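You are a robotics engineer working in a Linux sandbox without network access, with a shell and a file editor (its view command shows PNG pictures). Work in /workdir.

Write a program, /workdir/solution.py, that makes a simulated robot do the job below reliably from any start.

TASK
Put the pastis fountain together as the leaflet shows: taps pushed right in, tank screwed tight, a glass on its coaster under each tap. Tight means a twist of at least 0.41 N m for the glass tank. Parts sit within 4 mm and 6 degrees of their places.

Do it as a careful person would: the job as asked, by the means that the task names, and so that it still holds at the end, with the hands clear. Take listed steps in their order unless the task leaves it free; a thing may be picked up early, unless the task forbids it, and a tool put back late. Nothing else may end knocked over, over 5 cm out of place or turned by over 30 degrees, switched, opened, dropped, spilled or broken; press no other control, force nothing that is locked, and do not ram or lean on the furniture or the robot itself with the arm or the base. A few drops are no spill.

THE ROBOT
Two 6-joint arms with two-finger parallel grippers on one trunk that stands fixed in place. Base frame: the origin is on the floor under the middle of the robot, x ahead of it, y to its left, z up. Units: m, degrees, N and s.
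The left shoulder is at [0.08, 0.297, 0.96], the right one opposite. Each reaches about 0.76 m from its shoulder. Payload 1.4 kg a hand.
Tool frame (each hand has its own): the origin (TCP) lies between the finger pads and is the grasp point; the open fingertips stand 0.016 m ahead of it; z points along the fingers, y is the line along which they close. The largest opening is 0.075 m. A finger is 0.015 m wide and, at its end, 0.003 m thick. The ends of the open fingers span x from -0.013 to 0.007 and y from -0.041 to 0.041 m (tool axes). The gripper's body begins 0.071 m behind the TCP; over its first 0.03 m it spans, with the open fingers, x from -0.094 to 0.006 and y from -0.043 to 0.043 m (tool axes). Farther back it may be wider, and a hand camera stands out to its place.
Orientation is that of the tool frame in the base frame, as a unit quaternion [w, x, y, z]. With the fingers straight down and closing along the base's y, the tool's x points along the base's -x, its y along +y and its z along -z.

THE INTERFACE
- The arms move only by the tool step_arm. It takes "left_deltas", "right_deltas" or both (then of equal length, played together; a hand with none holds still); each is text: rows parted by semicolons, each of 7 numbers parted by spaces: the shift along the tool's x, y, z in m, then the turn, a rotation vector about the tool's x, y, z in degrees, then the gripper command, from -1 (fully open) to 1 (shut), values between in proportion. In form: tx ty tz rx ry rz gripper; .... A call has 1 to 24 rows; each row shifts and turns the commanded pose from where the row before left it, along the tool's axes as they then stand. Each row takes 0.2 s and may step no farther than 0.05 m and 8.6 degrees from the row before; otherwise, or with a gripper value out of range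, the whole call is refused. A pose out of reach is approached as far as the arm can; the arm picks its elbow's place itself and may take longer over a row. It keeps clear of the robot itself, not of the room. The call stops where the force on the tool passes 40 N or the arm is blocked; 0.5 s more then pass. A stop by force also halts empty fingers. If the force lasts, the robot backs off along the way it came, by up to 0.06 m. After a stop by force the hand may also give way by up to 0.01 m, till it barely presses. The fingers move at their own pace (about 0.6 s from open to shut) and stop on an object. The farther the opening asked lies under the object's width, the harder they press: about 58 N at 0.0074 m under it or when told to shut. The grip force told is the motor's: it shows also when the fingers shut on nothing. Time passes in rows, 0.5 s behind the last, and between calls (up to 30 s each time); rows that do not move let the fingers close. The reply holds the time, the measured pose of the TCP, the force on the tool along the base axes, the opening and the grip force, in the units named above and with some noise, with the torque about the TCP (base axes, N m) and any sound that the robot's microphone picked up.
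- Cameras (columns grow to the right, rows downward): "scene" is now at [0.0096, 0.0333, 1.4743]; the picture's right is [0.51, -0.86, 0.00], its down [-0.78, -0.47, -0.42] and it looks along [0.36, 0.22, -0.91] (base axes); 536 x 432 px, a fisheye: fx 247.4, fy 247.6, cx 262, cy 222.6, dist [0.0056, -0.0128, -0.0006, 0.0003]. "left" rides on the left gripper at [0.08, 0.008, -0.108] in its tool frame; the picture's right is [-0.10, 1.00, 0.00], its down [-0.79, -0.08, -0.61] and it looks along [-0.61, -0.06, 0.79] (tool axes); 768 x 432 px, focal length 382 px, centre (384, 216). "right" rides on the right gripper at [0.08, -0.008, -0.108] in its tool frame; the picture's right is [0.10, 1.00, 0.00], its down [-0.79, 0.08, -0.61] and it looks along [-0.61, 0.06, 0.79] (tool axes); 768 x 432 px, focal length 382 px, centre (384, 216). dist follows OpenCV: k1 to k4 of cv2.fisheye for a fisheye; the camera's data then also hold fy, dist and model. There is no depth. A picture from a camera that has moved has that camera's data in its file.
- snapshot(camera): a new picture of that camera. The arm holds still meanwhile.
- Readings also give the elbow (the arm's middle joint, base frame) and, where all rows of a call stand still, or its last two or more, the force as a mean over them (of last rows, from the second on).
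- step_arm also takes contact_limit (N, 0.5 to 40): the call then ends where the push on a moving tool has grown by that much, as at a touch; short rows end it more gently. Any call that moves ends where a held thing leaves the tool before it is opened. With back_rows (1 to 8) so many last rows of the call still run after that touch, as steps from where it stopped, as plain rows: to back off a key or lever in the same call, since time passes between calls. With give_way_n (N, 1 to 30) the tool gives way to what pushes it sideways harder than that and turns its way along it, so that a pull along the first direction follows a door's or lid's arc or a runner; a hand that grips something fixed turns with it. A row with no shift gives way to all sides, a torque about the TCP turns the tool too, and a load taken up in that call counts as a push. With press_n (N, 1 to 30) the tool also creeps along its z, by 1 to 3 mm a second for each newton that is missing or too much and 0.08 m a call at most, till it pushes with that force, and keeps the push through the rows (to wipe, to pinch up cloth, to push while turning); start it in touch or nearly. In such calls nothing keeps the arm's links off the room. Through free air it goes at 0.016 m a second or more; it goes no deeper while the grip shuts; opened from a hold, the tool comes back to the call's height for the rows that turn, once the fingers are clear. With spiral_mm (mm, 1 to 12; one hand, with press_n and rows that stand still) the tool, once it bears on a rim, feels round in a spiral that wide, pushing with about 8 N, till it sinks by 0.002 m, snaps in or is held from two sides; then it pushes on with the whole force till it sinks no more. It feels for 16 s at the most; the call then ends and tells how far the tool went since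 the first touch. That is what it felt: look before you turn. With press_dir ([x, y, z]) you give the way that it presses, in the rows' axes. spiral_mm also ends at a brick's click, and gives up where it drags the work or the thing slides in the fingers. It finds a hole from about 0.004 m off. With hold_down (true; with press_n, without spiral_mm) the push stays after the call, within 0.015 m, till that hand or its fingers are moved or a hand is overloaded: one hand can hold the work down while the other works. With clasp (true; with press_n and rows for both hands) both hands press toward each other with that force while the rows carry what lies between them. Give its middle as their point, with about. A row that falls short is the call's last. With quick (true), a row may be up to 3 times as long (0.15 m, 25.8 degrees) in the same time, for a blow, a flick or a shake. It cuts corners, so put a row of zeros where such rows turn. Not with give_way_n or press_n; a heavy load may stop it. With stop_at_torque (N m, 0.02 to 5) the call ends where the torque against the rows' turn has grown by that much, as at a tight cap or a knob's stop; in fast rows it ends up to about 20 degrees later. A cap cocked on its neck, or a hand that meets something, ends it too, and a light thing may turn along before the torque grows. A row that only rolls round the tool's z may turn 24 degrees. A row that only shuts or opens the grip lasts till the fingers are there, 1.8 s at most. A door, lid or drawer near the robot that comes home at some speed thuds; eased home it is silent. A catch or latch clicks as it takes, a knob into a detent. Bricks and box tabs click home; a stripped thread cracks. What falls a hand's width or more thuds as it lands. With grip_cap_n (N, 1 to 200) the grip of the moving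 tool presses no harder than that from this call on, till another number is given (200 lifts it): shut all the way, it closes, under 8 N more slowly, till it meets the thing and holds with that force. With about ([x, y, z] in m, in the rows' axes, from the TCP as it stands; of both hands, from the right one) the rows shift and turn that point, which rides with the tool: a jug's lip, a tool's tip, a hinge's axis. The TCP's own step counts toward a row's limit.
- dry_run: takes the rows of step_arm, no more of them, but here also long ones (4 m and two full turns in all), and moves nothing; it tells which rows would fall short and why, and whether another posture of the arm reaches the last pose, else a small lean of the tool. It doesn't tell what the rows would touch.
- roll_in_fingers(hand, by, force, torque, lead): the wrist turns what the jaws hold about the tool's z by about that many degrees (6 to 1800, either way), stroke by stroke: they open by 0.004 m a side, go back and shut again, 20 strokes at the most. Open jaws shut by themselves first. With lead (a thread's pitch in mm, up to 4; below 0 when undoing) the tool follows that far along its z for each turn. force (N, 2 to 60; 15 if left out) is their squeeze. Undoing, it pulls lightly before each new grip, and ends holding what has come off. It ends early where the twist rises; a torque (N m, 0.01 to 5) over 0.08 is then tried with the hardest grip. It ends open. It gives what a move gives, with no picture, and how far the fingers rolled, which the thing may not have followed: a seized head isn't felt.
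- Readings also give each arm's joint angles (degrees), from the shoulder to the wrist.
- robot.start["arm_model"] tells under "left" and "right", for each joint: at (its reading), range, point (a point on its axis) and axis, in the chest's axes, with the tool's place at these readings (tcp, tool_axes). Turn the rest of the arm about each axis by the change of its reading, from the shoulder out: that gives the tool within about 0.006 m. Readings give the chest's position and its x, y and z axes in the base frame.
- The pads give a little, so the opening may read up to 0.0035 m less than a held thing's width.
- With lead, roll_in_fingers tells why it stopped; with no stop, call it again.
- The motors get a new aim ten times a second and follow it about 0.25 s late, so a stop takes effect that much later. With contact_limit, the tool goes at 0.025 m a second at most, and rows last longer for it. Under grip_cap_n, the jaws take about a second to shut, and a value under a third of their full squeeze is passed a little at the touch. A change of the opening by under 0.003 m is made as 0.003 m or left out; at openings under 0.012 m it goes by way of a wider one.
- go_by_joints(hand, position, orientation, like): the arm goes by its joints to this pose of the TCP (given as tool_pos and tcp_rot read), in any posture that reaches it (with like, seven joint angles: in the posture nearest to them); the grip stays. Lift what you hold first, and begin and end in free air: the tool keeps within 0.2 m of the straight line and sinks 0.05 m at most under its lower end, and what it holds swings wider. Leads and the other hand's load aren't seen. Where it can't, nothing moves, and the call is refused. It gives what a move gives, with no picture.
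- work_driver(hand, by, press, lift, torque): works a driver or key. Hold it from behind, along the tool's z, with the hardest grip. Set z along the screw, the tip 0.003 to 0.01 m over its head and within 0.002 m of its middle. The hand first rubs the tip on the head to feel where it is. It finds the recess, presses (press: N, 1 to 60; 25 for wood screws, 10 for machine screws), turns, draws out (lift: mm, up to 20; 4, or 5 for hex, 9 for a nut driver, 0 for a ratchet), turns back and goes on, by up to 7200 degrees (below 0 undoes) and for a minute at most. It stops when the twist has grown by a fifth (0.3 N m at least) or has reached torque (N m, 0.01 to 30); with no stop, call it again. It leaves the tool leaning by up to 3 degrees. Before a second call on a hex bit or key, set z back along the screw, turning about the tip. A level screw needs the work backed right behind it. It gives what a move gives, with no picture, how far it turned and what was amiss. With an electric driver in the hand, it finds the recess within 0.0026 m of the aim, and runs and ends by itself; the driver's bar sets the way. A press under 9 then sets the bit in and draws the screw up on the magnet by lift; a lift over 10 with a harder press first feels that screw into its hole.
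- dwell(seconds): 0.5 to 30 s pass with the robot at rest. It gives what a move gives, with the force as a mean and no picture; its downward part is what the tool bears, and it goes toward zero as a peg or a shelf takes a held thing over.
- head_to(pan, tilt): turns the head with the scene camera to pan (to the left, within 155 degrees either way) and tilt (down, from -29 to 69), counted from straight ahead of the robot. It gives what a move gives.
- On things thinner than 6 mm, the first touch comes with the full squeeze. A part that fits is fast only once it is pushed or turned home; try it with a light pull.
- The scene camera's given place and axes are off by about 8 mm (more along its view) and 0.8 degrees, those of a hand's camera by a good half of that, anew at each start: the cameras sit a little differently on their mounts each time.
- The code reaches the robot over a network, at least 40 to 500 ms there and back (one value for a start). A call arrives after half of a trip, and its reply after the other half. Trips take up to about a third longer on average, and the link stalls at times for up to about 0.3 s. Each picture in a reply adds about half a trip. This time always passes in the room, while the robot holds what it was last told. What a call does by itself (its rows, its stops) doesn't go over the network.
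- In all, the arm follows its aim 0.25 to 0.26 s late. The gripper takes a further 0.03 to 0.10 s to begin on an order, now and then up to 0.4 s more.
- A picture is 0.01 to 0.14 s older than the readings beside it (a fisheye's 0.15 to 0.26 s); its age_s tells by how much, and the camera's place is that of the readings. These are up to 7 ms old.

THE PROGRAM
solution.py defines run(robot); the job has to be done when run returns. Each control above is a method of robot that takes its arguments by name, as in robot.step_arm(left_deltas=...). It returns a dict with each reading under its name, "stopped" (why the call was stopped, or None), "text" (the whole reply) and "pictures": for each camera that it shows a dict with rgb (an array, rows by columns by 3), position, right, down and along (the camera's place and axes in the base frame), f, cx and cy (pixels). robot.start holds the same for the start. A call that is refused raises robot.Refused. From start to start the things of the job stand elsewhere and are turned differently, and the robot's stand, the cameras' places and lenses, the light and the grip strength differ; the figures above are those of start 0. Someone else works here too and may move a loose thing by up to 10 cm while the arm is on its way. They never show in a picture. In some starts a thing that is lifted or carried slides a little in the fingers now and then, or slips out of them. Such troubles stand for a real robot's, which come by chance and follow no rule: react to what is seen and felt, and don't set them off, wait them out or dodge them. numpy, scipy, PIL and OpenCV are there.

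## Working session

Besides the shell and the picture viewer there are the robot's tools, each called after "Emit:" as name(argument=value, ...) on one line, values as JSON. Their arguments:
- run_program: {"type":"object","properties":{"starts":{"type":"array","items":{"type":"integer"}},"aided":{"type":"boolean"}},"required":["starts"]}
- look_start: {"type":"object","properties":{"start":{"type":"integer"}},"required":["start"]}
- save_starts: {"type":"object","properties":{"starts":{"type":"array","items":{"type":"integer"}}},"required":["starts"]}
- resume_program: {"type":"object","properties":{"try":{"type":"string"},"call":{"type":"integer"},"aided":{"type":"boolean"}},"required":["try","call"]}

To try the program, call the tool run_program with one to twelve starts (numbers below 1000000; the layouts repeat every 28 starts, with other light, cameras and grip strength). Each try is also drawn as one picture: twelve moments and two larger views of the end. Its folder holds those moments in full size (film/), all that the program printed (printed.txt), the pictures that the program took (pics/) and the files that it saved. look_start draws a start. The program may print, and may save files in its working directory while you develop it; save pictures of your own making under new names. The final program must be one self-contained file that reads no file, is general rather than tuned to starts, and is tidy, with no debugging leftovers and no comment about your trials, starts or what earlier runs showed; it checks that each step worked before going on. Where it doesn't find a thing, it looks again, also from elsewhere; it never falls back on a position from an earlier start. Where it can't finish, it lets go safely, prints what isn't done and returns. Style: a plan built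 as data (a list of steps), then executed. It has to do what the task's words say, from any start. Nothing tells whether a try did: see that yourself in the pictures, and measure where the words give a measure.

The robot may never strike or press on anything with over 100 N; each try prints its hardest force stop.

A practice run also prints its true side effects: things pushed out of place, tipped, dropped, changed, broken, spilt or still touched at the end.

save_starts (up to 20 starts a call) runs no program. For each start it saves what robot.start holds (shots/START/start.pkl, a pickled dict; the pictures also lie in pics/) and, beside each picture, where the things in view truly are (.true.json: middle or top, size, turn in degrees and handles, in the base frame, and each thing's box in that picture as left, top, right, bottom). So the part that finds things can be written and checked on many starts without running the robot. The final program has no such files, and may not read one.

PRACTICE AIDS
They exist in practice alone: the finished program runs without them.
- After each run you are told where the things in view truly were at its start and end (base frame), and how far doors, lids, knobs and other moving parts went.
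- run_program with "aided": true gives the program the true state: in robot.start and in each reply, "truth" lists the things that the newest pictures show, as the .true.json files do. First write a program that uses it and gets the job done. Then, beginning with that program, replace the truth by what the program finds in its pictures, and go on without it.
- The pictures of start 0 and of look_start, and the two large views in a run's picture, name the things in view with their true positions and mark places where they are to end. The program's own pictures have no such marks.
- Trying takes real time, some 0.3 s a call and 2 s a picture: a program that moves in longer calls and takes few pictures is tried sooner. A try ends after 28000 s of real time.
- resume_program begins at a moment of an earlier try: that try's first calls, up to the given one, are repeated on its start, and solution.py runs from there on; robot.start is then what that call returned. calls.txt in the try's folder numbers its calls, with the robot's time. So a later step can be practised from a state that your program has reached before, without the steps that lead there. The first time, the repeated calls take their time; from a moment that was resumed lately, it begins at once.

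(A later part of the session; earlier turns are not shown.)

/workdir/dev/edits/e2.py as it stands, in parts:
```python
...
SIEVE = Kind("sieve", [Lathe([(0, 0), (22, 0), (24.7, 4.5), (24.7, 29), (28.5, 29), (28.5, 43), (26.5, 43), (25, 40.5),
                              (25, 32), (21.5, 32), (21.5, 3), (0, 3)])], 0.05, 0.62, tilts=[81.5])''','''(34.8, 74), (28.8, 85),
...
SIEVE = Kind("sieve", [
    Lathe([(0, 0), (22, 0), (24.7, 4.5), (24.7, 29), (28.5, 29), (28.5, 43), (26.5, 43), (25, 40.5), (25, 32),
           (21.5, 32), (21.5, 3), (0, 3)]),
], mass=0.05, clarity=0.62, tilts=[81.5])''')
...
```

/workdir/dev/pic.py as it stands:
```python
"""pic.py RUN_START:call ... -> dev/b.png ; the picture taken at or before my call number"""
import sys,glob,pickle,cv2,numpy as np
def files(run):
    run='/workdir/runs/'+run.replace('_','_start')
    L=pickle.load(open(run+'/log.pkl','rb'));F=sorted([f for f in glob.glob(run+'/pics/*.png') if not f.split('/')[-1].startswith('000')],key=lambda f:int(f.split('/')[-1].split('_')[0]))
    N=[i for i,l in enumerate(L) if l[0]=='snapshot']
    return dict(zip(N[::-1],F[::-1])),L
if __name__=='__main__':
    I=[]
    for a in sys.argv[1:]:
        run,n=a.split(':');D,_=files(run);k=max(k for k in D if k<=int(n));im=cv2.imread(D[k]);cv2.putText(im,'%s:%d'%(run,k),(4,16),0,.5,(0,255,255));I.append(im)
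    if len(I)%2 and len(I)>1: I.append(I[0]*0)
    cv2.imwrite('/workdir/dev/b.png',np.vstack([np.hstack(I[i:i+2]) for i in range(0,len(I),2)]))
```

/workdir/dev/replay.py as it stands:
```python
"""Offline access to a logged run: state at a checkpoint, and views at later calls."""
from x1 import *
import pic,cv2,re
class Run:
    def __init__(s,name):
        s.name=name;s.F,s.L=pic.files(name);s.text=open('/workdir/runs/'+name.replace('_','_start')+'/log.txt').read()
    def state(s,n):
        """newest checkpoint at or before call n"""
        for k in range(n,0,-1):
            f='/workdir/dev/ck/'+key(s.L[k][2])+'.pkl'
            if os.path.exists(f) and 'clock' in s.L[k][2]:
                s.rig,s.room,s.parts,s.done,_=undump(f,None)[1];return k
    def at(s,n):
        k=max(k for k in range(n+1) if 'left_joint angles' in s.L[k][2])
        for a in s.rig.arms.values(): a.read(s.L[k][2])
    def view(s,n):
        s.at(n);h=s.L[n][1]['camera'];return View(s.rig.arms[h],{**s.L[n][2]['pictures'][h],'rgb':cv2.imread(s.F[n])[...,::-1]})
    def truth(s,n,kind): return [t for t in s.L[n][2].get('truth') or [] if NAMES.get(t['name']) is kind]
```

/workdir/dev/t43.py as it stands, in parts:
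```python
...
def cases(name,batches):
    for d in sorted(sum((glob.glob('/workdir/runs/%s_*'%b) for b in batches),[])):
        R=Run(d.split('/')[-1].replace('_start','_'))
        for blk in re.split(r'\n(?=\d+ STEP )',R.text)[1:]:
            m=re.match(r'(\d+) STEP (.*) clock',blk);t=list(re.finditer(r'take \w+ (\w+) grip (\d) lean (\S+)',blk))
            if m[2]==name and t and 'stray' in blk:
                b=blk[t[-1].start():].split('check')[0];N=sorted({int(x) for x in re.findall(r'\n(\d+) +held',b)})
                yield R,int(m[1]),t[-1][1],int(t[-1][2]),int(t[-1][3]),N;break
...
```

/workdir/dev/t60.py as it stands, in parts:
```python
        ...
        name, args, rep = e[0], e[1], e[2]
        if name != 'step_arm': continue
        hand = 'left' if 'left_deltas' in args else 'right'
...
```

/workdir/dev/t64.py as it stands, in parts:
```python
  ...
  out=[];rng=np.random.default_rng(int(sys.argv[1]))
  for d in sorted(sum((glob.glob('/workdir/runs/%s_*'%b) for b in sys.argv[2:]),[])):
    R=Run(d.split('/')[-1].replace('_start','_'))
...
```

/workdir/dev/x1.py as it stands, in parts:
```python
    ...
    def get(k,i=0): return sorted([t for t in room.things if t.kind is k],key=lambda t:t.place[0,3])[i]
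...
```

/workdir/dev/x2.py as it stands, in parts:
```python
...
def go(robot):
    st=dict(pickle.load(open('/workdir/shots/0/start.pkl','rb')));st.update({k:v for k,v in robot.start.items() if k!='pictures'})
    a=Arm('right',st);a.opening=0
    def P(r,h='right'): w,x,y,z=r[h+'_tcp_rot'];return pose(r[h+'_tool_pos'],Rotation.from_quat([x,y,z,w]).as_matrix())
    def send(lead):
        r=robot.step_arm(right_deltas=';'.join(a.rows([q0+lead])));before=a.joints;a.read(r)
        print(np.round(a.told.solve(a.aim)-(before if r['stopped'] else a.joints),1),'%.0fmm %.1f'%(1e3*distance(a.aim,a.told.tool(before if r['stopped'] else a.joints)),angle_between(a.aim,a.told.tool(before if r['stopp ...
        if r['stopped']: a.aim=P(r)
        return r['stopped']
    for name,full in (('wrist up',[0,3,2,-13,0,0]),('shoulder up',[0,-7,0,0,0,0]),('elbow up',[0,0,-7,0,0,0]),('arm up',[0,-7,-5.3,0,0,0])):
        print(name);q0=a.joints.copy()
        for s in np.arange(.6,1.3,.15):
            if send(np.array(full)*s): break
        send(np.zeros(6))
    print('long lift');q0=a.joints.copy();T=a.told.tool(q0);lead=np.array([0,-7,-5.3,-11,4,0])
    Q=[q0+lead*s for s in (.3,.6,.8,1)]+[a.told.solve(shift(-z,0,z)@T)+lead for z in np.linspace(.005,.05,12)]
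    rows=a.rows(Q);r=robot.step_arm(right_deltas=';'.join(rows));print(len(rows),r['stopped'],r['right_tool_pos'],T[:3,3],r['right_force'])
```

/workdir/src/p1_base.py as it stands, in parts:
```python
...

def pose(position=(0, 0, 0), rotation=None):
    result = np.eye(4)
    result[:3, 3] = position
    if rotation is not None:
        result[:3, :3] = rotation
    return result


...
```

```bash
cd /workdir && awk '/STEP sieve/{f=1} /STEP lid/{f=0} f' runs/042_start284/log.txt | cut -c1-150 | head -60; echo; awk '/STEP sieve/{f=1} /STEP lid/{f=0} f' runs/042_start286/log.txt | cut -c1-150 | head -50; cat src/p8_holds.py
```

```text
462 STEP sieve clock 717 real 1913
462   take sieve right grip 0 lean 52 [0.542 -0.281 0.759] tilt 27
465    refit sieve 0.63 n275 [2.8 -1.8 0.1] [-1.5 -0.2 -0.0] sd [0.4 0.1 0.1 0.2 0.9 1.9]
468    settle 2 [0.3 0.4 0.4] [0.4 0.3 0.1]
469    shut w 56.0 16N
471    held sieve 0.62 n272 [-1.8 0.7 -0.4] [-1.1 -2.2 -0.9] sd [0.2 0.1 0.2 1.3 0.1 1.1]
473   ?? truth ice sieve [0.497, 0.118, 1.033] 53.0 1
473    held sieve 0.42 n269 [1.9 2.6 -3.0] [-3.6 3.0 0.1] sd [0.2 0.1 0.3 1.3 0.2 1.0]
473    held sieve 0.58 n281 [-0.9 -1.1 -4.7] [0.2 -0.4 0.1] sd [0.1 0.1 0.2 3.8 0.1 3.3]
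473    refit tank 0.62 n221 [1.4 0.7 0.9] [0.0 -0.1 -0.0] sd [0.5 0.1 0.2 0.2 0.2 2.0]
473    offset out 45.1 aside 5.3 turn 1.8 true [-4.8 -3.3 44.5] tilt 1/0
473 TROUBLE Trouble('the right hand cannot reach along its way') fit>run>back_off>line
473 STEP sieve clock 0 real 1954
475    held sieve 0.55 n281 [-0.2 0.0 0.1] [-0.0 -0.1 -0.0] sd [0.1 0.1 0.2 1.2 0.1 1.1]
484    refit sieve 0.55 n325 [2.2 0.2 0.4] [0.8 -0.7 -0.1] sd [0.3 0.2 0.1 0.2 0.2 3.2]
484   take sieve right grip 0 lean 52 [0.607 -0.114 0.766] tilt 1
487    refit sieve 0.61 n275 [0.7 0.8 -0.5] [0.4 -0.4 -0.0] sd [0.4 0.2 0.1 0.2 0.2 2.0]
490    settle 2 [0.0 0.5 1.0] [0.2 -0.2 0.2]
491    shut w 55.5 16N
493    held sieve 0.57 n280 [-4.1 -2.0 -0.8] [-1.1 1.1 0.2] sd [0.1 0.1 0.2 1.3 0.1 1.0]
495    held sieve 0.59 n277 [-0.1 -0.3 0.1] [0.1 0.1 0.1] sd [0.2 0.2 0.2 1.3 0.1 0.9]
495    refit tank 0.56 n206 [-0.5 -1.0 -1.1] [-0.2 -0.1 0.0] sd [0.5 0.2 0.2 0.2 0.2 2.0]
496    stray [-1.2 -1.0 0.0]
497    held sieve 0.57 n279 [-0.1 -0.1 -0.0] [0.1 0.1 -0.0] sd [0.1 0.2 0.2 1.3 0.1 0.9]
497    refit tank 0.63 n253 [0.7 -0.1 2.3] [0.3 -0.2 -0.0] sd [0.3 0.1 0.1 0.1 0.2 2.0]
497    offset out 34.1 aside 1.9 turn 0.9 true [-0.8 0.7 33.5] tilt 0/0
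498    stray [0.1 -1.0 -0.0]
499    held sieve 0.58 n277 [0.0 -0.0 0.0] [-0.1 -0.1 0.1] sd [0.1 0.2 0.2 1.3 0.1 0.9]
499    refit tank 0.66 n258 [1.1 -1.2 -0.9] [0.3 -0.1 -0.0] sd [0.3 0.1 0.1 0.1 0.1 2.0]
499    offset out 33.0 aside 1.1 turn 0.6 true [0.2 0.7 31.5] tilt 0/0
500    stray [-0.8 0.8 0.0]
501    held sieve 0.59 n277 [0.0 0.1 -0.0] [-0.0 -0.0 -0.1] sd [0.1 0.2 0.2 1.3 0.1 0.9]
501    refit tank 0.64 n259 [0.1 0.4 0.4] [0.2 -0.3 -0.0] sd [0.4 0.1 0.1 0.1 0.2 2.0]
501    offset out 28.3 aside 0.8 turn 0.6 true [0.2 1.7 27.5] tilt 0/0
502    stray [-0.3 0.2 0.0]
503    held sieve 0.58 n249 [0.5 0.5 -0.0] [0.0 -0.0 -0.0] sd [0.2 0.2 0.3 1.3 0.1 0.9]
503    refit tank 0.65 n254 [0.1 -0.2 -0.2] [0.2 -0.3 -0.0] sd [0.4 0.1 0.1 0.1 0.3 2.0]
503    offset out 25.5 aside 0.9 turn 0.5 true [1.2 1.7 24.5] tilt 0/0
503   approach 4 [1.1 0.5 -0.0]
509    held sieve 0.53 n259 [-0.7 -0.5 0.0] [0.0 0.1 -0.0] sd [0.2 0.2 0.2 1.3 0.1 1.0]
509    refit tank 0.44 n165 [-0.6 2.3 -2.0] [-0.1 0.6 0.0] sd [0.4 0.1 0.2 0.1 0.4 2.0]
509    offset out 0.8 aside 4.7 turn 0.3 true [-0.8 -0.3 -0.5] tilt 0/0
512   check right
512    refit tank 0.53 n173 [-1.1 0.1 1.0] [0.1 -0.0 -0.0] sd [0.6 0.1 0.2 0.2 0.4 2.0]
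512    refit sieve 0.52 n258 [2.2 2.6 -1.2] [0.2 -0.6 -0.0] sd [0.3 0.3 0.1 0.2 0.2 2.0]
512    offset out -0.2 aside 0.8 turn 0.6 true [-0.8 -0.3 -1.5] tilt 0/0
CHECKPOINT sieve call 513

454 STEP sieve clock 632 real 1746
454   take sieve right grip 0 lean 52 [0.523 -0.251 0.761] tilt 1
457    refit sieve 0.56 n293 [7.4 -0.1 -3.1] [0.3 -0.2 -0.0] sd [0.4 0.1 0.1 0.2 0.1 2.0]
459    refit sieve 0.57 n312 [-0.5 0.1 -0.4] [0.2 -0.1 -0.0] sd [0.4 0.1 0.1 0.2 0.1 2.0]
461    settle 1 [0.1 1.0 -0.2] [0.2 0.2 0.0]
462    shut w 56.0 16N
464    held sieve 0.55 n274 [-1.8 0.4 0.0] [0.1 -0.8 0.0] sd [0.1 0.1 0.2 1.3 0.1 1.0]
466    held sieve 0.65 n275 [-0.3 -0.3 0.0] [-0.4 -0.0 0.1] sd [0.1 0.1 0.2 1.3 0.1 1.0]
466    refit tank 0.54 n105 [-1.6 -2.0 -3.1] [-0.2 -0.2 0.0] sd [1.3 0.2 0.5 0.5 0.6 2.0]
467    stray [0.9 -1.5 -0.0]
468    held sieve 0.64 n275 [0.0 -0.1 0.0] [0.1 0.1 -0.0] sd [0.1 0.1 0.2 1.3 0.1 1.0]
468    refit tank 0.65 n207 [2.4 1.3 6.2] [-0.1 0.1 0.0] sd [0.4 0.1 0.2 0.2 0.2 2.0]
468    offset out 40.0 aside 3.2 turn 0.7 true [-2.1 -1.7 39.5] tilt 0/0
469    stray [-2.5 -1.7 0.0]
470    held sieve 0.63 n244 [-0.5 -0.5 0.1] [-0.1 0.0 0.0] sd [0.2 0.1 0.4 1.3 0.1 1.0]
470    refit tank 0.17 n247 [-1.5 3.0 -1.0] [0.9 -0.4 -0.1] sd [0.9 0.4 0.7 0.3 0.5 2.0]
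470    offset out 24.6 aside 3.7 turn 2.0 true [3.9 3.3 50.5] tilt 1/0
470 TROUBLE Trouble('the right hand cannot reach along its way') fit>run>back_off>line
470 STEP sieve clock 0 real 1797
472    held sieve 0.59 n275 [1.1 0.3 -0.1] [0.1 0.0 -0.1] sd [0.1 0.1 0.2 1.3 0.1 1.0]
482    refit sieve 0.56 n310 [1.4 3.4 -1.0] [0.6 -0.7 -0.1] sd [0.4 0.2 0.1 0.2 0.1 3.2]
482   take sieve left grip 0 lean 38 [0.586 -0.041 0.759] tilt 1
487    refit sieve 0.57 n365 [-5.1 -9.5 4.4] [-0.6 -1.0 0.1] sd [0.3 0.2 0.2 0.2 0.2 2.0]
489    refit sieve 0.54 n363 [1.2 0.1 2.2] [-0.7 -1.0 0.1] sd [0.3 0.2 0.2 0.2 0.2 2.0]
491    refit sieve 0.61 n372 [0.7 2.6 -0.4] [-0.7 -1.1 0.1] sd [0.3 0.2 0.2 0.2 0.1 2.0]
492    settle 0 [0.0 1.1 -0.1] [-0.0 -0.0 -0.1]
493    shut w 55.6 16N
495    held sieve 0.46 n343 [-0.5 0.2 -1.2] [0.7 0.8 -0.1] sd [0.1 0.1 0.2 1.1 0.1 1.4]
497    held sieve 0.51 n345 [0.5 -0.2 -0.3] [-0.3 -0.1 0.1] sd [0.1 0.1 0.2 1.1 0.1 1.4]
497    refit tank 0.60 n273 [-0.3 -0.1 -2.6] [0.0 0.4 -0.0] sd [0.4 0.1 0.3 0.2 0.2 2.0]
498    stray [-0.6 0.3 0.0]
499    held sieve 0.53 n345 [0.3 -0.1 -0.1] [-0.1 0.0 0.0] sd [0.1 0.1 0.2 1.1 0.1 1.4]
499    refit tank 0.64 n314 [0.8 0.2 -1.1] [0.9 0.4 -0.1] sd [0.4 0.1 0.2 0.1 0.2 2.0]
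499    offset out 36.9 aside 1.5 turn 0.9 true [-2.1 1.3 36.5] tilt 1/0
500    stray [-0.5 0.5 0.0]
501    held sieve 0.52 n345 [0.3 -0.1 -0.1] [0.0 -0.0 -0.0] sd [0.1 0.1 0.2 1.1 0.1 1.4]
501    refit tank 0.62 n318 [-0.5 -1.4 -0.5] [1.0 0.3 -0.1] sd [0.4 0.1 0.2 0.1 0.2 2.0]
501    offset out 37.2 aside 1.9 turn 0.2 true [-0.1 2.3 36.5] tilt 1/0
502    stray [-0.3 -0.7 -0.0]
503    held sieve 0.53 n345 [-0.3 0.1 0.2] [-0.0 -0.0 0.0] sd [0.1 0.1 0.2 1.1 0.1 1.4]
503    refit tank 0.65 n314 [-0.2 -0.5 0.8] [0.8 0.3 -0.1] sd [0.4 0.1 0.2 0.1 0.2 2.0]
503    offset out 35.6 aside 0.4 turn 0.1 true [-1.1 0.3 34.5] tilt 1/0
504    stray [0.5 1.0 0.0]
505    held sieve 0.54 n344 [-0.3 0.1 0.1] [0.0 0.0 -0.0] sd [0.1 0.1 0.2 1.1 0.1 1.4]
505    refit tank 0.69 n309 [0.3 0.9 1.6] [-0.3 -0.3 0.0] sd [0.3 0.1 0.2 0.1 0.2 2.0]
505    offset out 26.7 aside 0.8 turn 1.4 true [-1.1 0.3 27.5] tilt 1/0
506    stray [0.9 -0.3 -0.0]
507    held sieve 0.52 n322 [0.3 -0.1 -0.1] [-0.0 -0.1 -0.0] sd [0.2 0.1 0.3 1.1 0.1 1.4]
507    refit tank 0.66 n307 [0.2 0.9 -0.5] [0.2 -0.1 -0.0] sd [0.4 0.1 0.2 0.1 0.2 2.0]
507    offset out 24.1 aside 1.3 turn 0.8 true [-1.1 0.3 24.5] tilt 0/0


# ---------------------------------------------------------------- choosing holds, and a place for the foot

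STAND_OFF = 0.04  # how far back along the fingers a hand stops before it takes a thing
LIFT = 0.03
HEAVY = 0.5  # kg from which the weight of a load counts
EASY_BURDEN, MOST_BURDEN = 9, 15  # degrees of lead that an arm bears with ease, and at all
FOOT_ROOM = 0.01  # the least gap around the foot where it is stood
MOVE_COST, OVERHANG_COST = 2.5, 300  # in units of strain: of moving a thing, and of each metre over the board's edge


class Step:
    """A step of the leaflet: a part goes on a seat, which is given in the frame of an earlier step's part.

    The part enters against the direction out, over a depth, and is pressed home with a force in N. It may end up to
    proud out of the seat, and up to slack aside. Where the part hides its base, a landmark step's part shows the way.
    A screwed part ends lower by the length of its thread, and its hand has to be free to sweep some degrees.
    A snug part has less play in its seat than pictures can tell.
    """

    def __init__(self, name, action, kind, base=None, seat=np.eye(4), depth=0.0, force=2.0, out=UP, proud=0.0035,
                 slack=0.005, landmark=None, thread=0.0, sweep=0, snug=False):
        self.name, self.action, self.kind, self.base, self.seat = name, action, kind, base, seat
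        self.depth, self.force, self.out, self.proud, self.slack = depth, force, np.array(out, float), proud, slack
        self.marks, self.thread, self.sweep = [landmark, base] if landmark else [base], thread, sweep
        self.hover, self.snug = depth + thread + 0.02, snug
        self.on_foot = base.on_foot @ seat if base else seat

    @property
    def nose(self):
        """The middle of the part's leading end."""
        return self.out * (self.kind.points @ self.out).min()


ON_BOARD = Step("anything on the board", None, None)


def burden(arm, postures, mass):
    """By how many degrees the aim must lead the tool, in many postures, to bear a mass that hangs under it."""
    points, axes, tools = arm.chain.links(postures)
    leads = 9.81 * mass * np.cross(axes, tools[:, None, :3, 3] - points)[..., 2] / STIFFNESS
    return np.linalg.norm((leads[..., None] * axes).sum(1), axis=1)


def scrapes(tools, opening, level):
    """Whether the hand, at each of many tool poses, leans so far that it gets under a level."""
    half = opening / 2 + 0.014
    bulges = np.array([(0.084, 0, -0.113), (-0.084, half, -0.062), (-0.084, -half, -0.062)])
    return (tools[..., 2, :3] @ bulges.T - [0.024, 0.011, 0.011]).min(-1) + tools[..., 2, 3] < level


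def strain(arm, tools, way_out, room=None, opening=FULL_OPENING, skip=None, beside=(), mass=0.0):
    """How awkward it is to stand at tool poses, to back off along the fingers and to leave by a way out with a mass.

    Given a room, nearness to the things in it counts as well.
    """
    postures = arm.chain.solve(np.array([tools, tools @ shift(z=-STAND_OFF), displaced(tools, way_out)]))
    free = leeway(postures).min(0)
    costs = 8 / np.maximum(free, 1) + ((postures[0, ..., 4] - 90) / 50) ** 2 + (postures[0, ..., 5] / 110) ** 2
    costs += (np.maximum(60 - postures[0, ..., 2], 0) / 20) ** 2
    costs[(free < 3) | scrapes(tools, opening, BOARD_HEIGHT - BOARD_THICKNESS * bool(room))] = np.inf
    usable = np.isfinite(costs)
    if mass > HEAVY and usable.any():
        leads = burden(arm, postures[2, usable], mass)
        costs[usable] += np.where(leads < MOST_BURDEN, (np.maximum(leads - EASY_BURDEN, 0) / 1.5) ** 2, np.inf)
        usable = np.isfinite(costs)
    if room and usable.any():
        gaps = room.clearance(arm, postures[:, usable].reshape(-1, 6), opening, None, skip, beside)
        gaps = gaps.reshape(3, -1).min(0)
        costs[usable] += np.where(gaps > 0.002, 0.008 / np.maximum(gaps, 0.002), np.inf)
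    return costs


def over_sweep(costs, sweep, axis):
    """For each turn of a round part, the worst of its cost and the costs of a clockwise sweep from there."""
    return np.max([np.roll(costs, count, axis) for count in range(sweep // TURN_STEP + 1)], 0)


class Hold:
    """A way for an arm to take a thing; tool is given in the thing's frame."""

    def __init__(self, arm, thing, grip, tool):
        self.arm, self.thing, self.grip, self.tool = arm, thing, grip, tool


def hold_table(room, thing, step, seats, wary, cap=np.inf):
    """Holds on a thing, with the cost of each for taking it to each of the seats; if wary, with the room around them.

    Picking the thing up counts with a cap at the most.
    """
    holds, table, mass = [], [], thing.kind.mass
    ways_out = (seats[:, :3, :3] @ step.out * step.hover)[:, None, None]
    fallen = toppled(thing.place) or toppled(seats)
    for arm, grip in itertools.product(room.arms.values(), GRIPS[thing.kind] + SIDE_GRIPS.get(thing.kind, []) * fallen):
        leans = np.array(EVERY_LEAN if fallen else grip.leans)
        tools = thing.kind.turns[:, None] @ grip.tools(leans)
        taking = np.minimum(strain(arm, thing.place @ tools, LIFT * UP, room, grip.opening, mass=mass),
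                            np.where(scrapes(thing.place @ tools, grip.opening, BOARD_HEIGHT), np.inf, cap))
        usable = np.isfinite(taking.min(0))
        if usable.any():
            putting = strain(arm, seats[:, None, None] @ tools[:, usable], ways_out, wary and room, grip.opening, thing,
                             mass=mass)
            own = (taking.min(0) + grip.penalty + np.minimum(((leans - 25) / 25) ** 2, 4))[usable]
            table.append(own + over_sweep(putting, step.sweep, 1).min(1))
            holds += [Hold(arm, thing, grip, tools[taking[:, lean].argmin(), lean]) for lean in np.flatnonzero(usable)]
    return holds, np.hstack(table) if table else np.zeros((len(seats), 0))


def hold_costs(room, thing, step, seats, wary, cap=np.inf):
    """The cost of the best hold for each of many seats."""
    return np.concatenate([hold_table(room, thing, step, some, wary, cap)[1].min(1, initial=np.inf)
                           for some in np.array_split(seats, len(seats) // 250 + 1)])


def best_hold(room, thing, step, seat):
    """The easiest hold for taking a thing to a seat."""
    holds, table = hold_table(room, thing, step, seat[None], True)
    if not np.isfinite(table).any():
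        raise Missing(thing, "cannot be brought to its place by either hand")
    return holds[np.argmin(table[0])]


def hold_in_place(room, thing, step):
    """The easiest hold on a part that only has to be driven home where it sits."""
    choices = []
    for arm, grip in itertools.product(room.arms.values(), GRIPS[thing.kind]):
        tools = thing.kind.turns[:, None] @ grip.tools(grip.leans)
        costs = over_sweep(strain(arm, thing.place @ tools, 0, room, grip.opening), step.sweep, 0) + grip.penalty
        choices.append((costs.min(), Hold(arm, thing, grip, tools.reshape(-1, 4, 4)[costs.argmin()])))
    cost, hold = min(choices, key=lambda own: own[0])
    if not np.isfinite(cost):
        raise Trouble(f"no hand can get at the {thing.kind.name}")
    return hold


def best_turn(room, arm, load, opening, step, seat):
    """The turn on its seat in which a load (kind, hold) is easiest to put there."""
    kind, hold = load
    way_out = seat[:3, :3] @ step.out * step.hover
    costs = strain(arm, seat @ kind.turns @ inverse(hold), way_out, room, opening, mass=kind.mass)
    costs = over_sweep(costs, step.sweep, 0)
    if not np.isfinite(costs.min()):
        raise Trouble(f"the {kind.name} cannot be put in its place as it is held")
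    return kind.turns[np.argmin(costs)]


def sharing_costs(room, things, steps, seats):
    """For each way to share things out among steps, and each of the steps' seats: the cost of all these steps."""
    cap = np.inf if things[0].kind is TAP else 2 * MOVE_COST
    costs = {(thing, step): hold_costs(room, thing, step, seats[step], False, cap)
             for thing in things for step in steps}
    orders = list(itertools.permutations(things))
    return orders, np.array([sum(costs[pair] for pair in zip(order, steps)) for order in orders])


def best_part(room, things, steps, foot):
    """Of like things, the one for the first of their steps that leaves the least trouble in all."""
    if len(things) == 1:
        return things[0]
    orders, costs = sharing_costs(room, things, steps, {step: (foot @ step.on_foot)[None] for step in steps})
    if any(toppled(thing.place) for thing in things):
        costs = [sum(stopover(room, thing, step, foot @ step.on_foot)[0] for thing, step in zip(order, steps))
                 for order in orders]
    return orders[np.argmin(costs)][0]


def gaps_between(kind, places, other):
    """The gap, seen from above, between another thing and a kind at each of many places on the board."""
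    radii = np.hypot(*(kind.points - kind.middle)[:, :2].T)
    points = kind.points[radii > 0.4 * radii.max()][::2] @ places[:, :2, :3].transpose(0, 2, 1) + places[:, None, :2, 3]
    walls = ConvexHull(carry(other.place, other.kind.points)[:, :2]).equations
    inside = np.einsum("nji,nj->ni", places[:, :3, :3], (other.middle - places[:, :3, 3]) * [1, 1, 0]) + 0.008 * UP
    outside = functools.reduce(np.maximum, (points @ wall[:2] + wall[2] for wall in walls))
    return np.minimum(outside.min(1), gap(kind.solids, inside))


def standing(thing):
    return [turn_z(yaw_of(thing.place))]


def lying(thing):
    """The stances of a thing that has fallen over and is only turned about the upright; none for another."""
    if not toppled(thing.place):
        return []
    return min(thing.kind.lying, key=lambda own: abs(own[0] - thing.place)[2, 1:3] @ [0.05, 1], default=[])


def spare_places(room, thing, stances, reserved=()):
    """Places on the board where a thing would rest free in some stances, and how crowded and far away each is."""
    stances = [shift(z=-carry(stance, thing.kind.points)[:, 2].min()) @ stance for stance in stances]
    spots = grid((-0.13, 0.11), (-0.39, 0.4), 0.02 if len(stances) == 1 else 0.04)
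    places = room.board @ np.vstack([displaced(np.array(stances), [*spot, 0]) for spot in spots])
    others = [other for other in (*room.things, *reserved) if other is not thing]
    gaps = np.min([gaps_between(thing.kind, places, other) for other in others], 0)
    free = (gaps > 0.012) & (overhang(room, thing.kind, places) == 0)
    if not free.any():
        raise Trouble(f"there is no free spot for the {thing.kind.name}")
    return places[free], 0.08 / gaps[free] + 5 * np.linalg.norm(places[free, :3, 3] - thing.middle, axis=1)


def onward_cost(room, thing, place, step, seat):
    """The cost of taking a thing to a seat, were it at another place."""
    trial = room.copy()
    own = trial.things[room.things.index(thing)]
    own.place, own.on_stand = place, False
    return hold_costs(trial, own, step, seat[None], True)[0]


def spare_place(room, thing, stances, reserved=(), step=None, seat=None):
    """The cost of moving a thing to a free place on the board, and on from there to a step's seat; and that place."""
    places, costs = spare_places(room, thing, stances, reserved)
    rough = costs / 2 + hold_costs(room, thing, ON_BOARD, places, False) / 2
    if step:
        rough += hold_costs(room, Thing(thing.kind, seat @ pose(step.out * step.depth)), ON_BOARD, places, False)
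    order = np.argsort(rough)[:min(np.isfinite(rough).sum(), 96)]
    for best in (order[first:first + 12] for first in range(0, len(order), 12)):
        total = costs[best] / 2 + hold_costs(room, thing, ON_BOARD, places[best], True) / 2
        for index in np.flatnonzero(np.isfinite(total) * bool(step)):
            total[index] += onward_cost(room, thing, places[best[index]], step, seat)
        if np.isfinite(total).any():
            return MOVE_COST + total.min(), places[best[np.argmin(total)]]
    return np.inf, places[0]


def stopover(room, thing, step, seat):
    """The cost of bringing a thing to a seat, and a place where to change hands on the way if that helps, else None."""
    choices = [(hold_costs(room, thing, step, seat[None], True)[0], None)]
    for stances in ([] if thing.kind is TAP else standing(thing), lying(thing)):
        if stances and choices[0][0] > 2 * MOVE_COST + 1:
            choices.append(spare_place(room, thing, stances, (), step, seat))
    return min(choices, key=lambda own: own[0])


def tipping_place(room, thing):
    """A place where a thing that lies on one side would stand so that, once let go, it falls on the other."""
    places, costs = spare_places(room, thing, every_way(turn_x(-12 * np.sign(thing.place[2, 1]))))
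    return places[np.argmin(costs + hold_costs(room, thing, ON_BOARD, places, True, 4 * MOVE_COST))]


def foot_costs(room, places, steps):
    """How awkward the work of some steps is, for each of many places of the foot."""
    costs = np.zeros(len(places))
    for kind in sorted(dict.fromkeys(step.kind for step in steps), key=lambda own: own is not TAP):
        own, usable = [step for step in steps if step.kind is kind], np.isfinite(costs)
        if usable.any():
            seats = {step: places[usable] @ step.on_foot for step in own}
            costs[usable] += sharing_costs(room, room.all_of(kind), own, seats)[1].min(0)
    return costs


def overhang(room, kind, places):
    """How far a kind would stand out over the board's edge at each of many places."""
    corners = kind.points[ConvexHull(kind.points).vertices]
    points = (inverse(room.board) @ places)[:, :2] @ np.insert(corners, 3, 1, axis=1).T
    return np.maximum(abs(points).max(2) - BOARD_HALF, 0).max(1)


def rehearse_moves(room, place):
    """Moves the parts that are in its way, then the foot, to a place; returns the cost and the moves (thing, place)."""
    foot, cost, moves = room.all_of(FOOT)[0], 0.0, []
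    for thing in room.things:
        if thing is not foot and gaps_between(FOOT, place[None], thing)[0] < FOOT_ROOM:
            own, thing.place = spare_place(room, thing, lying(thing) or standing(thing), [Thing(FOOT, place)])
            cost += own
            moves.append((thing, thing.place))
    cost += MOVE_COST + hold_costs(room, foot, ON_BOARD, place[None], True)[0] / 2
    hold = best_hold(room, foot, ON_BOARD, place)
    load, foot.hold = (FOOT, inverse(hold.tool)), inverse(hold.tool)
    turn = best_turn(room, hold.arm, load, hold.grip.opening, ON_BOARD, place)
    ends = hold.arm.chain.solve(shift(z=LIFT) @ np.array([foot.place, place @ turn]) @ hold.tool)
    cost += swing_of(hold.arm, room.way(hold.arm, ends, hold.grip.width, load), foot.hold)
    foot.place, foot.hold = place, None
    return cost, moves + [(foot, place)]


def rehearse(room, steps, place=None):
    """The cost of all steps, each part in the way of the next, and the moves that first bring the foot to a place."""
    trial, fitted = room.copy(), []
    foot = trial.all_of(FOOT)[0]
    try:
        cost, moves = (0.0, []) if place is None else rehearse_moves(trial, place)
        for index, step in enumerate(steps):
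            things = [thing for thing in trial.all_of(step.kind) if thing not in fitted]
            thing = best_part(trial, things, [own for own in steps[index:] if own.kind is step.kind], foot.place)
            cost += stopover(trial, thing, step, foot.place @ step.on_foot)[0]
            if not np.isfinite(cost):
                break
            thing.place, thing.on_stand = foot.place @ step.on_foot, False
            fitted.append(thing)
    except Trouble:
        return np.inf, []
    cost += OVERHANG_COST * overhang(room, FOOT, foot.place[None])[0]
    return cost, [(room.things[trial.things.index(thing)], spot) for thing, spot in moves]


def arrangement(room, steps):
    """The moves (thing, place), if any, after which the foot stands where the hands can do the steps best."""
    foot = room.all_of(FOOT)[0]
    spots = grid((-0.1, 0.06), (-0.18, 0.19), 0.015)
    places = room.board @ np.array([shift(*spot) @ turn_z(yaw) for spot in spots for yaw in range(-90, 90, 10)])
    costs = OVERHANG_COST * overhang(room, FOOT, places)
    for thing in room.things:
        if thing is not foot:
            gaps = gaps_between(FOOT, places, thing)
            price = MOVE_COST + 2 if thing.kind.mass and not thing.on_stand else np.inf
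            costs += np.where(gaps < FOOT_ROOM, price, 0.01 / np.maximum(gaps, FOOT_ROOM))
    places, costs = places[costs < 3.5 * MOVE_COST], costs[costs < 3.5 * MOVE_COST]
    costs += foot_costs(room, places, steps)
    places, costs = places[np.isfinite(costs)], costs[np.isfinite(costs)]
    costs += MOVE_COST + hold_costs(room, foot, ON_BOARD, places, False) / 2
    trials = [rehearse(room, steps)]
    while len(trials) < 40 and costs.min(initial=np.inf) < min(cost for cost, _ in trials) - 0.4 * len(trials):
        place = places[np.argmin(costs)]
        trials.append(rehearse(room, steps, place))
        costs[np.linalg.norm((places - place)[:, :2] @ [0.1, 0, 0, 1], axis=1) < 0.025] = np.inf
    cost, moves = min(trials, key=lambda own: own[0])
    if not np.isfinite(cost):
        raise Trouble("there is no place for the foot where the hands can do every step")
    return moves
```

```bash
cd /workdir/dev && grep -n "JOINT_LOW\|JOINT_HIGH" ../src/p1_base.py; cat > t66.py <<'EOF'
from replay import *
for nm,a,b in (('042_286',464,475),('042_284',471,477)):
  R=Run(nm)
  for n in range(a,b):
    name,a,r=R.L[n][:3]
    if name=='step_arm': print(n,a.get('right_deltas','')[-130:].replace(';','\n      '),'\n   ->',r.get('clock'),r['right_tool_pos'],r['right_force'],r['stopped'],r['right_joint angles'],[l for l in r['text'].split('\n') if 'short' in l or 'reach' in l])
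    else: print(n,name,r.get('clock'),{k:v for k,v in r['pictures'].get('right',{}).items() if k in('position','age_s')},[t['centre'] for t in R.truth(n,SIEVE)])
EOF
python3 t66.py; python3 pic.py 042_286:468 042_286:470
```

```text
133:JOINT_LOW = np.array([-148.0, -88, 22, -88, 2, -118])
134:JOINT_HIGH = np.array([173.0, 118, 175, 88, 178, 118])
464 snapshot None {'position': array([ 0.39, -0.26,  0.81]), 'age_s': 0.043} [[0.524, -0.25, 0.793]]
465 0.000203 0.018544 0.002366 -1.182150 0.144964 -2.009375 1.000000
      -0.000139 0.009299 0.001191 -0.590089 0.065416 -1.006505 1.000000 
   -> 649.6 [0.4909, 0.0959, 1.0492] [4.9, 4.4, 2.8] None [43.4, 48.0, 0.0, 29.8, 56.2, 93.2, 1.5] []
466 snapshot None {'position': array([0.39, 0.  , 1.06]), 'age_s': 0.043} [[0.48, 0.112, 1.044]]
467 00
      0.002647 0.000157 0.002334 -0.015659 0.338624 0.041611 1.000000
      0.001315 0.000077 0.001175 -0.007832 0.169328 0.020808 1.000000 
   -> 651.5 [0.4907, 0.0943, 1.0379] [2.0, 2.1, 1.7] None [43.2, 47.3, 0.0, 33.0, 54.8, 93.1, 1.6] []
468 snapshot None {'position': array([0.39, 0.  , 1.06]), 'age_s': 0.043} [[0.478, 0.111, 1.028]]
469 0
      0.000023 0.000815 0.002333 -0.070691 0.296751 0.043199 1.000000
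      0.000055 0.002874 0.001057 -0.204012 0.144659 -0.149081 1.000000 
   -> 653.1 [0.4908, 0.0963, 1.0239] [5.5, 4.6, 1.4] None [43.4, 52.4, 0.0, 25.4, 59.8, 93.1, 1.6] []
470 snapshot None {'position': array([0.4 , 0.01, 1.05]), 'age_s': 0.033} [[0.484, 0.116, 1.039]]
471 00
      0.014175 -0.008024 0.009273 0.986923 0.034387 0.321878 1.000000
      0.007205 -0.004048 0.004347 0.493387 0.018765 0.160382 1.000000 
   -> 658.5 [0.5863, -0.0554, 0.7997] [0.5, 0.9, 1.3] None [28.1, 52.0, 0.0, 79.9, 5.5, 104.2, 11.4] []
472 snapshot None {'position': array([ 0.46, -0.09,  0.82]), 'age_s': 0.033} [[0.581, -0.046, 0.795]]
473 .002476 -0.000397 0.002540 0.006485 -0.050476 -0.585309 1.000000
      0.001240 -0.000024 0.001269 0.003333 -0.025225 -0.082603 1.000000 
   -> 660.2 [0.5849, -0.0564, 0.786] [-0.9, -0.3, 0.7] None [28.2, 53.3, 0.0, 80.9, 3.3, 104.2, 10.7] []
474 00
      0.002188 0.000132 0.002859 0.004979 -0.069867 0.040797 1.000000
      0.001095 0.000065 0.001428 0.002491 -0.034934 0.020398 1.000000 
   -> 661.6 [0.5865, -0.0548, 0.7759] [-0.9, -0.4, 0.6] None [28.2, 54.8, 0.0, 80.8, 1.5, 104.2, 10.7] []
471 snapshot None {'position': array([ 0.4 , -0.27,  0.83]), 'age_s': 0.047} [[0.543, -0.283, 0.784]]
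472 0.000301 0.019912 0.000925 -1.004188 0.055389 -2.731166 1.000000
      -0.000086 0.009990 0.000380 -0.501684 0.011286 -1.367016 1.000000 
   -> 737.4 [0.4853, 0.1283, 1.0861] [-4.8, -5.3, -4.3] None [46.7, 45.5, 0.0, 31.1, 48.5, 95.7, 1.4] []
473 snapshot None {'position': array([0.39, 0.03, 1.08]), 'age_s': 0.048} [[0.497, 0.118, 1.033]]
474 
      0.016957 -0.007571 0.003038 0.583455 0.227938 -0.012677 1.000000
      0.008529 -0.003649 0.001211 0.290223 0.115490 -0.005278 1.000000 
   -> 743.5 [0.5973, -0.1094, 0.8394] [1.9, 0.6, 0.4] None [18.8, 41.3, 0.0, 96.1, -10.4, 85.6, -6.6] []
475 snapshot None {'position': array([ 0.48, -0.18,  0.84]), 'age_s': 0.037} [[0.603, -0.115, 0.792]]
476 -0.002120 -0.000400 0.002750 0.064121 -0.468768 -0.052463 1.000000
      0.001367 0.000090 0.001198 0.000141 0.046149 -0.004915 1.000000 
   -> 745.6 [0.5986, -0.1081, 0.8276] [-0.7, 0.1, 0.7] None [18.9, 43.1, 0.0, 95.7, -11.5, 85.7, -6.6] []
```

View /workdir/dev/b.png

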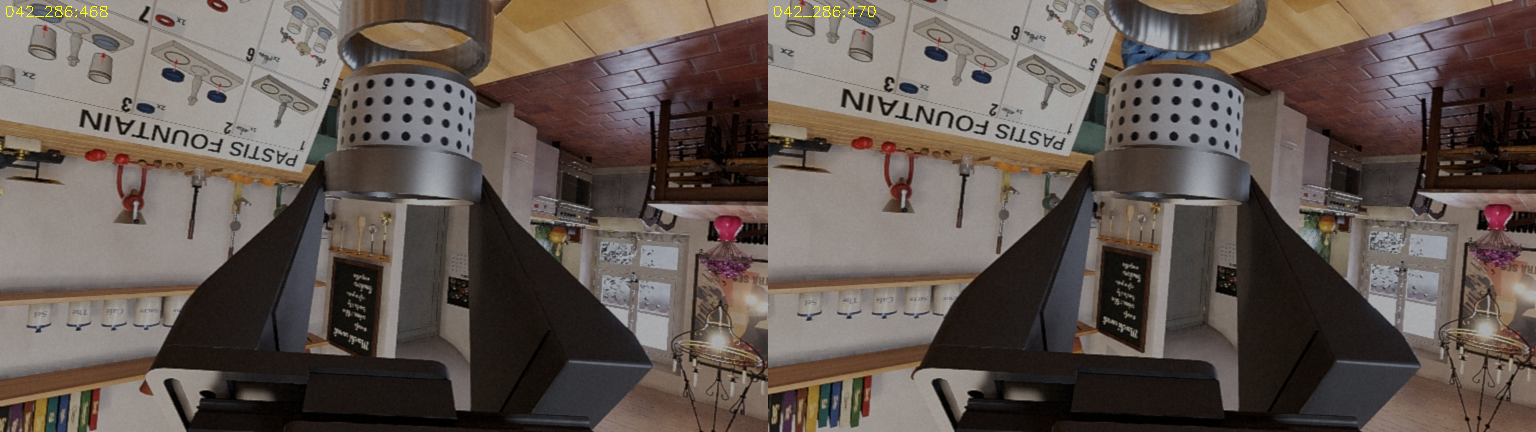

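```bash
cd /workdir/dev && cat > t67.py <<'EOF'
from replay import *
import glob
rows=[]
for d in sorted(sum((glob.glob('/workdir/runs/%s_*'%b) for b in ('032','037','039','040','042')),[])):
    try: R=Run(d.split('/')[-1].replace('_start','_'))
    except Exception as e: continue
    for blk in re.split(r'\n(?=\d+ STEP )',R.text)[1:]:
        m=re.match(r'(\d+) STEP (.*) clock',blk);t=list(re.finditer(r'take \w+ (\w+) grip (\d) lean (\S+)',blk))
        if not t: continue
        b=blk[t[-1].start():].split('check')[0];N=[int(x) for x in re.findall(r'\n(\d+) +(?:stray|offset)',b)]
        if not N: continue
        h=t[-1][1];J=np.array([R.L[n][2][h+'_joint angles'] for n in range(min(N)-1,max(N)+1) if h+'_joint angles' in R.L[n][2]])
        rows.append((J[:,3].min(),R.name,m[2],h,t[-1][3],b.count('approach'),re.findall(r'TROUBLE (.*)',blk)))
rows.sort()
for r in rows[:45]: print('%.0f'%r[0],*r[1:6],str(r[6])[:90])
e=np.array([r[0] for r in rows]);bad=np.array([bool(r[6]) for r in rows]);ap=np.array([r[5] for r in rows])
for lo,hi in((0,35),(35,42),(42,50),(50,60),(60,80),(80,180)):
    k=(e>=lo)&(e<hi);print(lo,hi,k.sum(),'trouble',bad[k].sum(),'approaches %.2f'%ap[k].mean())
EOF
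python3 t67.py
```

```text
21 032_198 sieve right 52 1 []
22 039_246 second tap right 36 1 []
25 042_286 sieve right 52 0 ["Trouble('the right hand cannot reach along its way') fit>run>back_off>line"]
26 040_258 sieve right 52 0 ["Trouble('the right hand cannot reach along its way') fit>run>back_off>line"]
30 039_258 sieve right 52 0 ["Trouble('the right hand cannot reach along its way') fit>run>back_off>line"]
31 042_284 sieve right 52 0 ["Trouble('the right hand cannot reach along its way') fit>run>back_off>line"]
33 040_258 first tap right 44 1 []
34 037_232 second tap right 28 1 []
34 039_253 first coaster left 20 1 []
35 039_253 sieve right 52 1 []
35 039_258 first tap right 44 1 []
36 040_249 seal left 20 1 []
37 032_210 sieve right 45 1 []
39 042_282 sieve right 52 1 []
40 039_250 lid right 52 1 ["Missing('the tank is not where it was') fit>run>tries>approach>look>sight>refit"]
40 039_241 lid right 52 1 []
41 032_214 second tap right 36 1 []
41 039_256 sieve right 52 1 []
41 037_225 first coaster left 20 1 []
41 037_235 sieve right 45 1 []
42 037_226 sieve right 52 1 []
42 039_224 tap block left 20 1 []
42 032_219 first tap right 28 1 []
42 039_241 sieve right 52 1 []
43 040_249 sieve right 45 1 []
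44 042_284 sieve right 52 1 []
45 037_225 second tap right 36 1 []
46 039_246 first tap left 36 1 []
46 037_221 sieve right 45 1 []
46 040_251 first tap left 28 1 []
46 039_250 lid right 52 1 []
46 039_253 second tap right 36 1 []
46 037_224 first coaster left 20 1 []
47 039_240 sieve right 45 1 []
47 040_243 second tap right 36 1 []
47 040_252 first coaster left 20 3 []
47 039_224 first coaster left 20 1 []
48 042_284 first coaster left 20 1 []
48 037_223 first tap left 28 1 []
48 039_250 second tap right 28 1 []
48 040_243 sieve right 52 1 []
48 040_255 second tap right 36 1 []
48 039_242 first tap right 36 1 []
49 039_247 sieve right 38 1 []
49 042_286 first tap right 44 1 []
0 35 9 trouble 4 approaches 0.56
35 42 13 trouble 1 approaches 1.00
42 50 33 trouble 1 approaches 1.12
50 60 100 trouble 2 approaches 1.09
60 80 195 trouble 4 approaches 1.13
80 180 168 trouble 3 approaches 1.05
```

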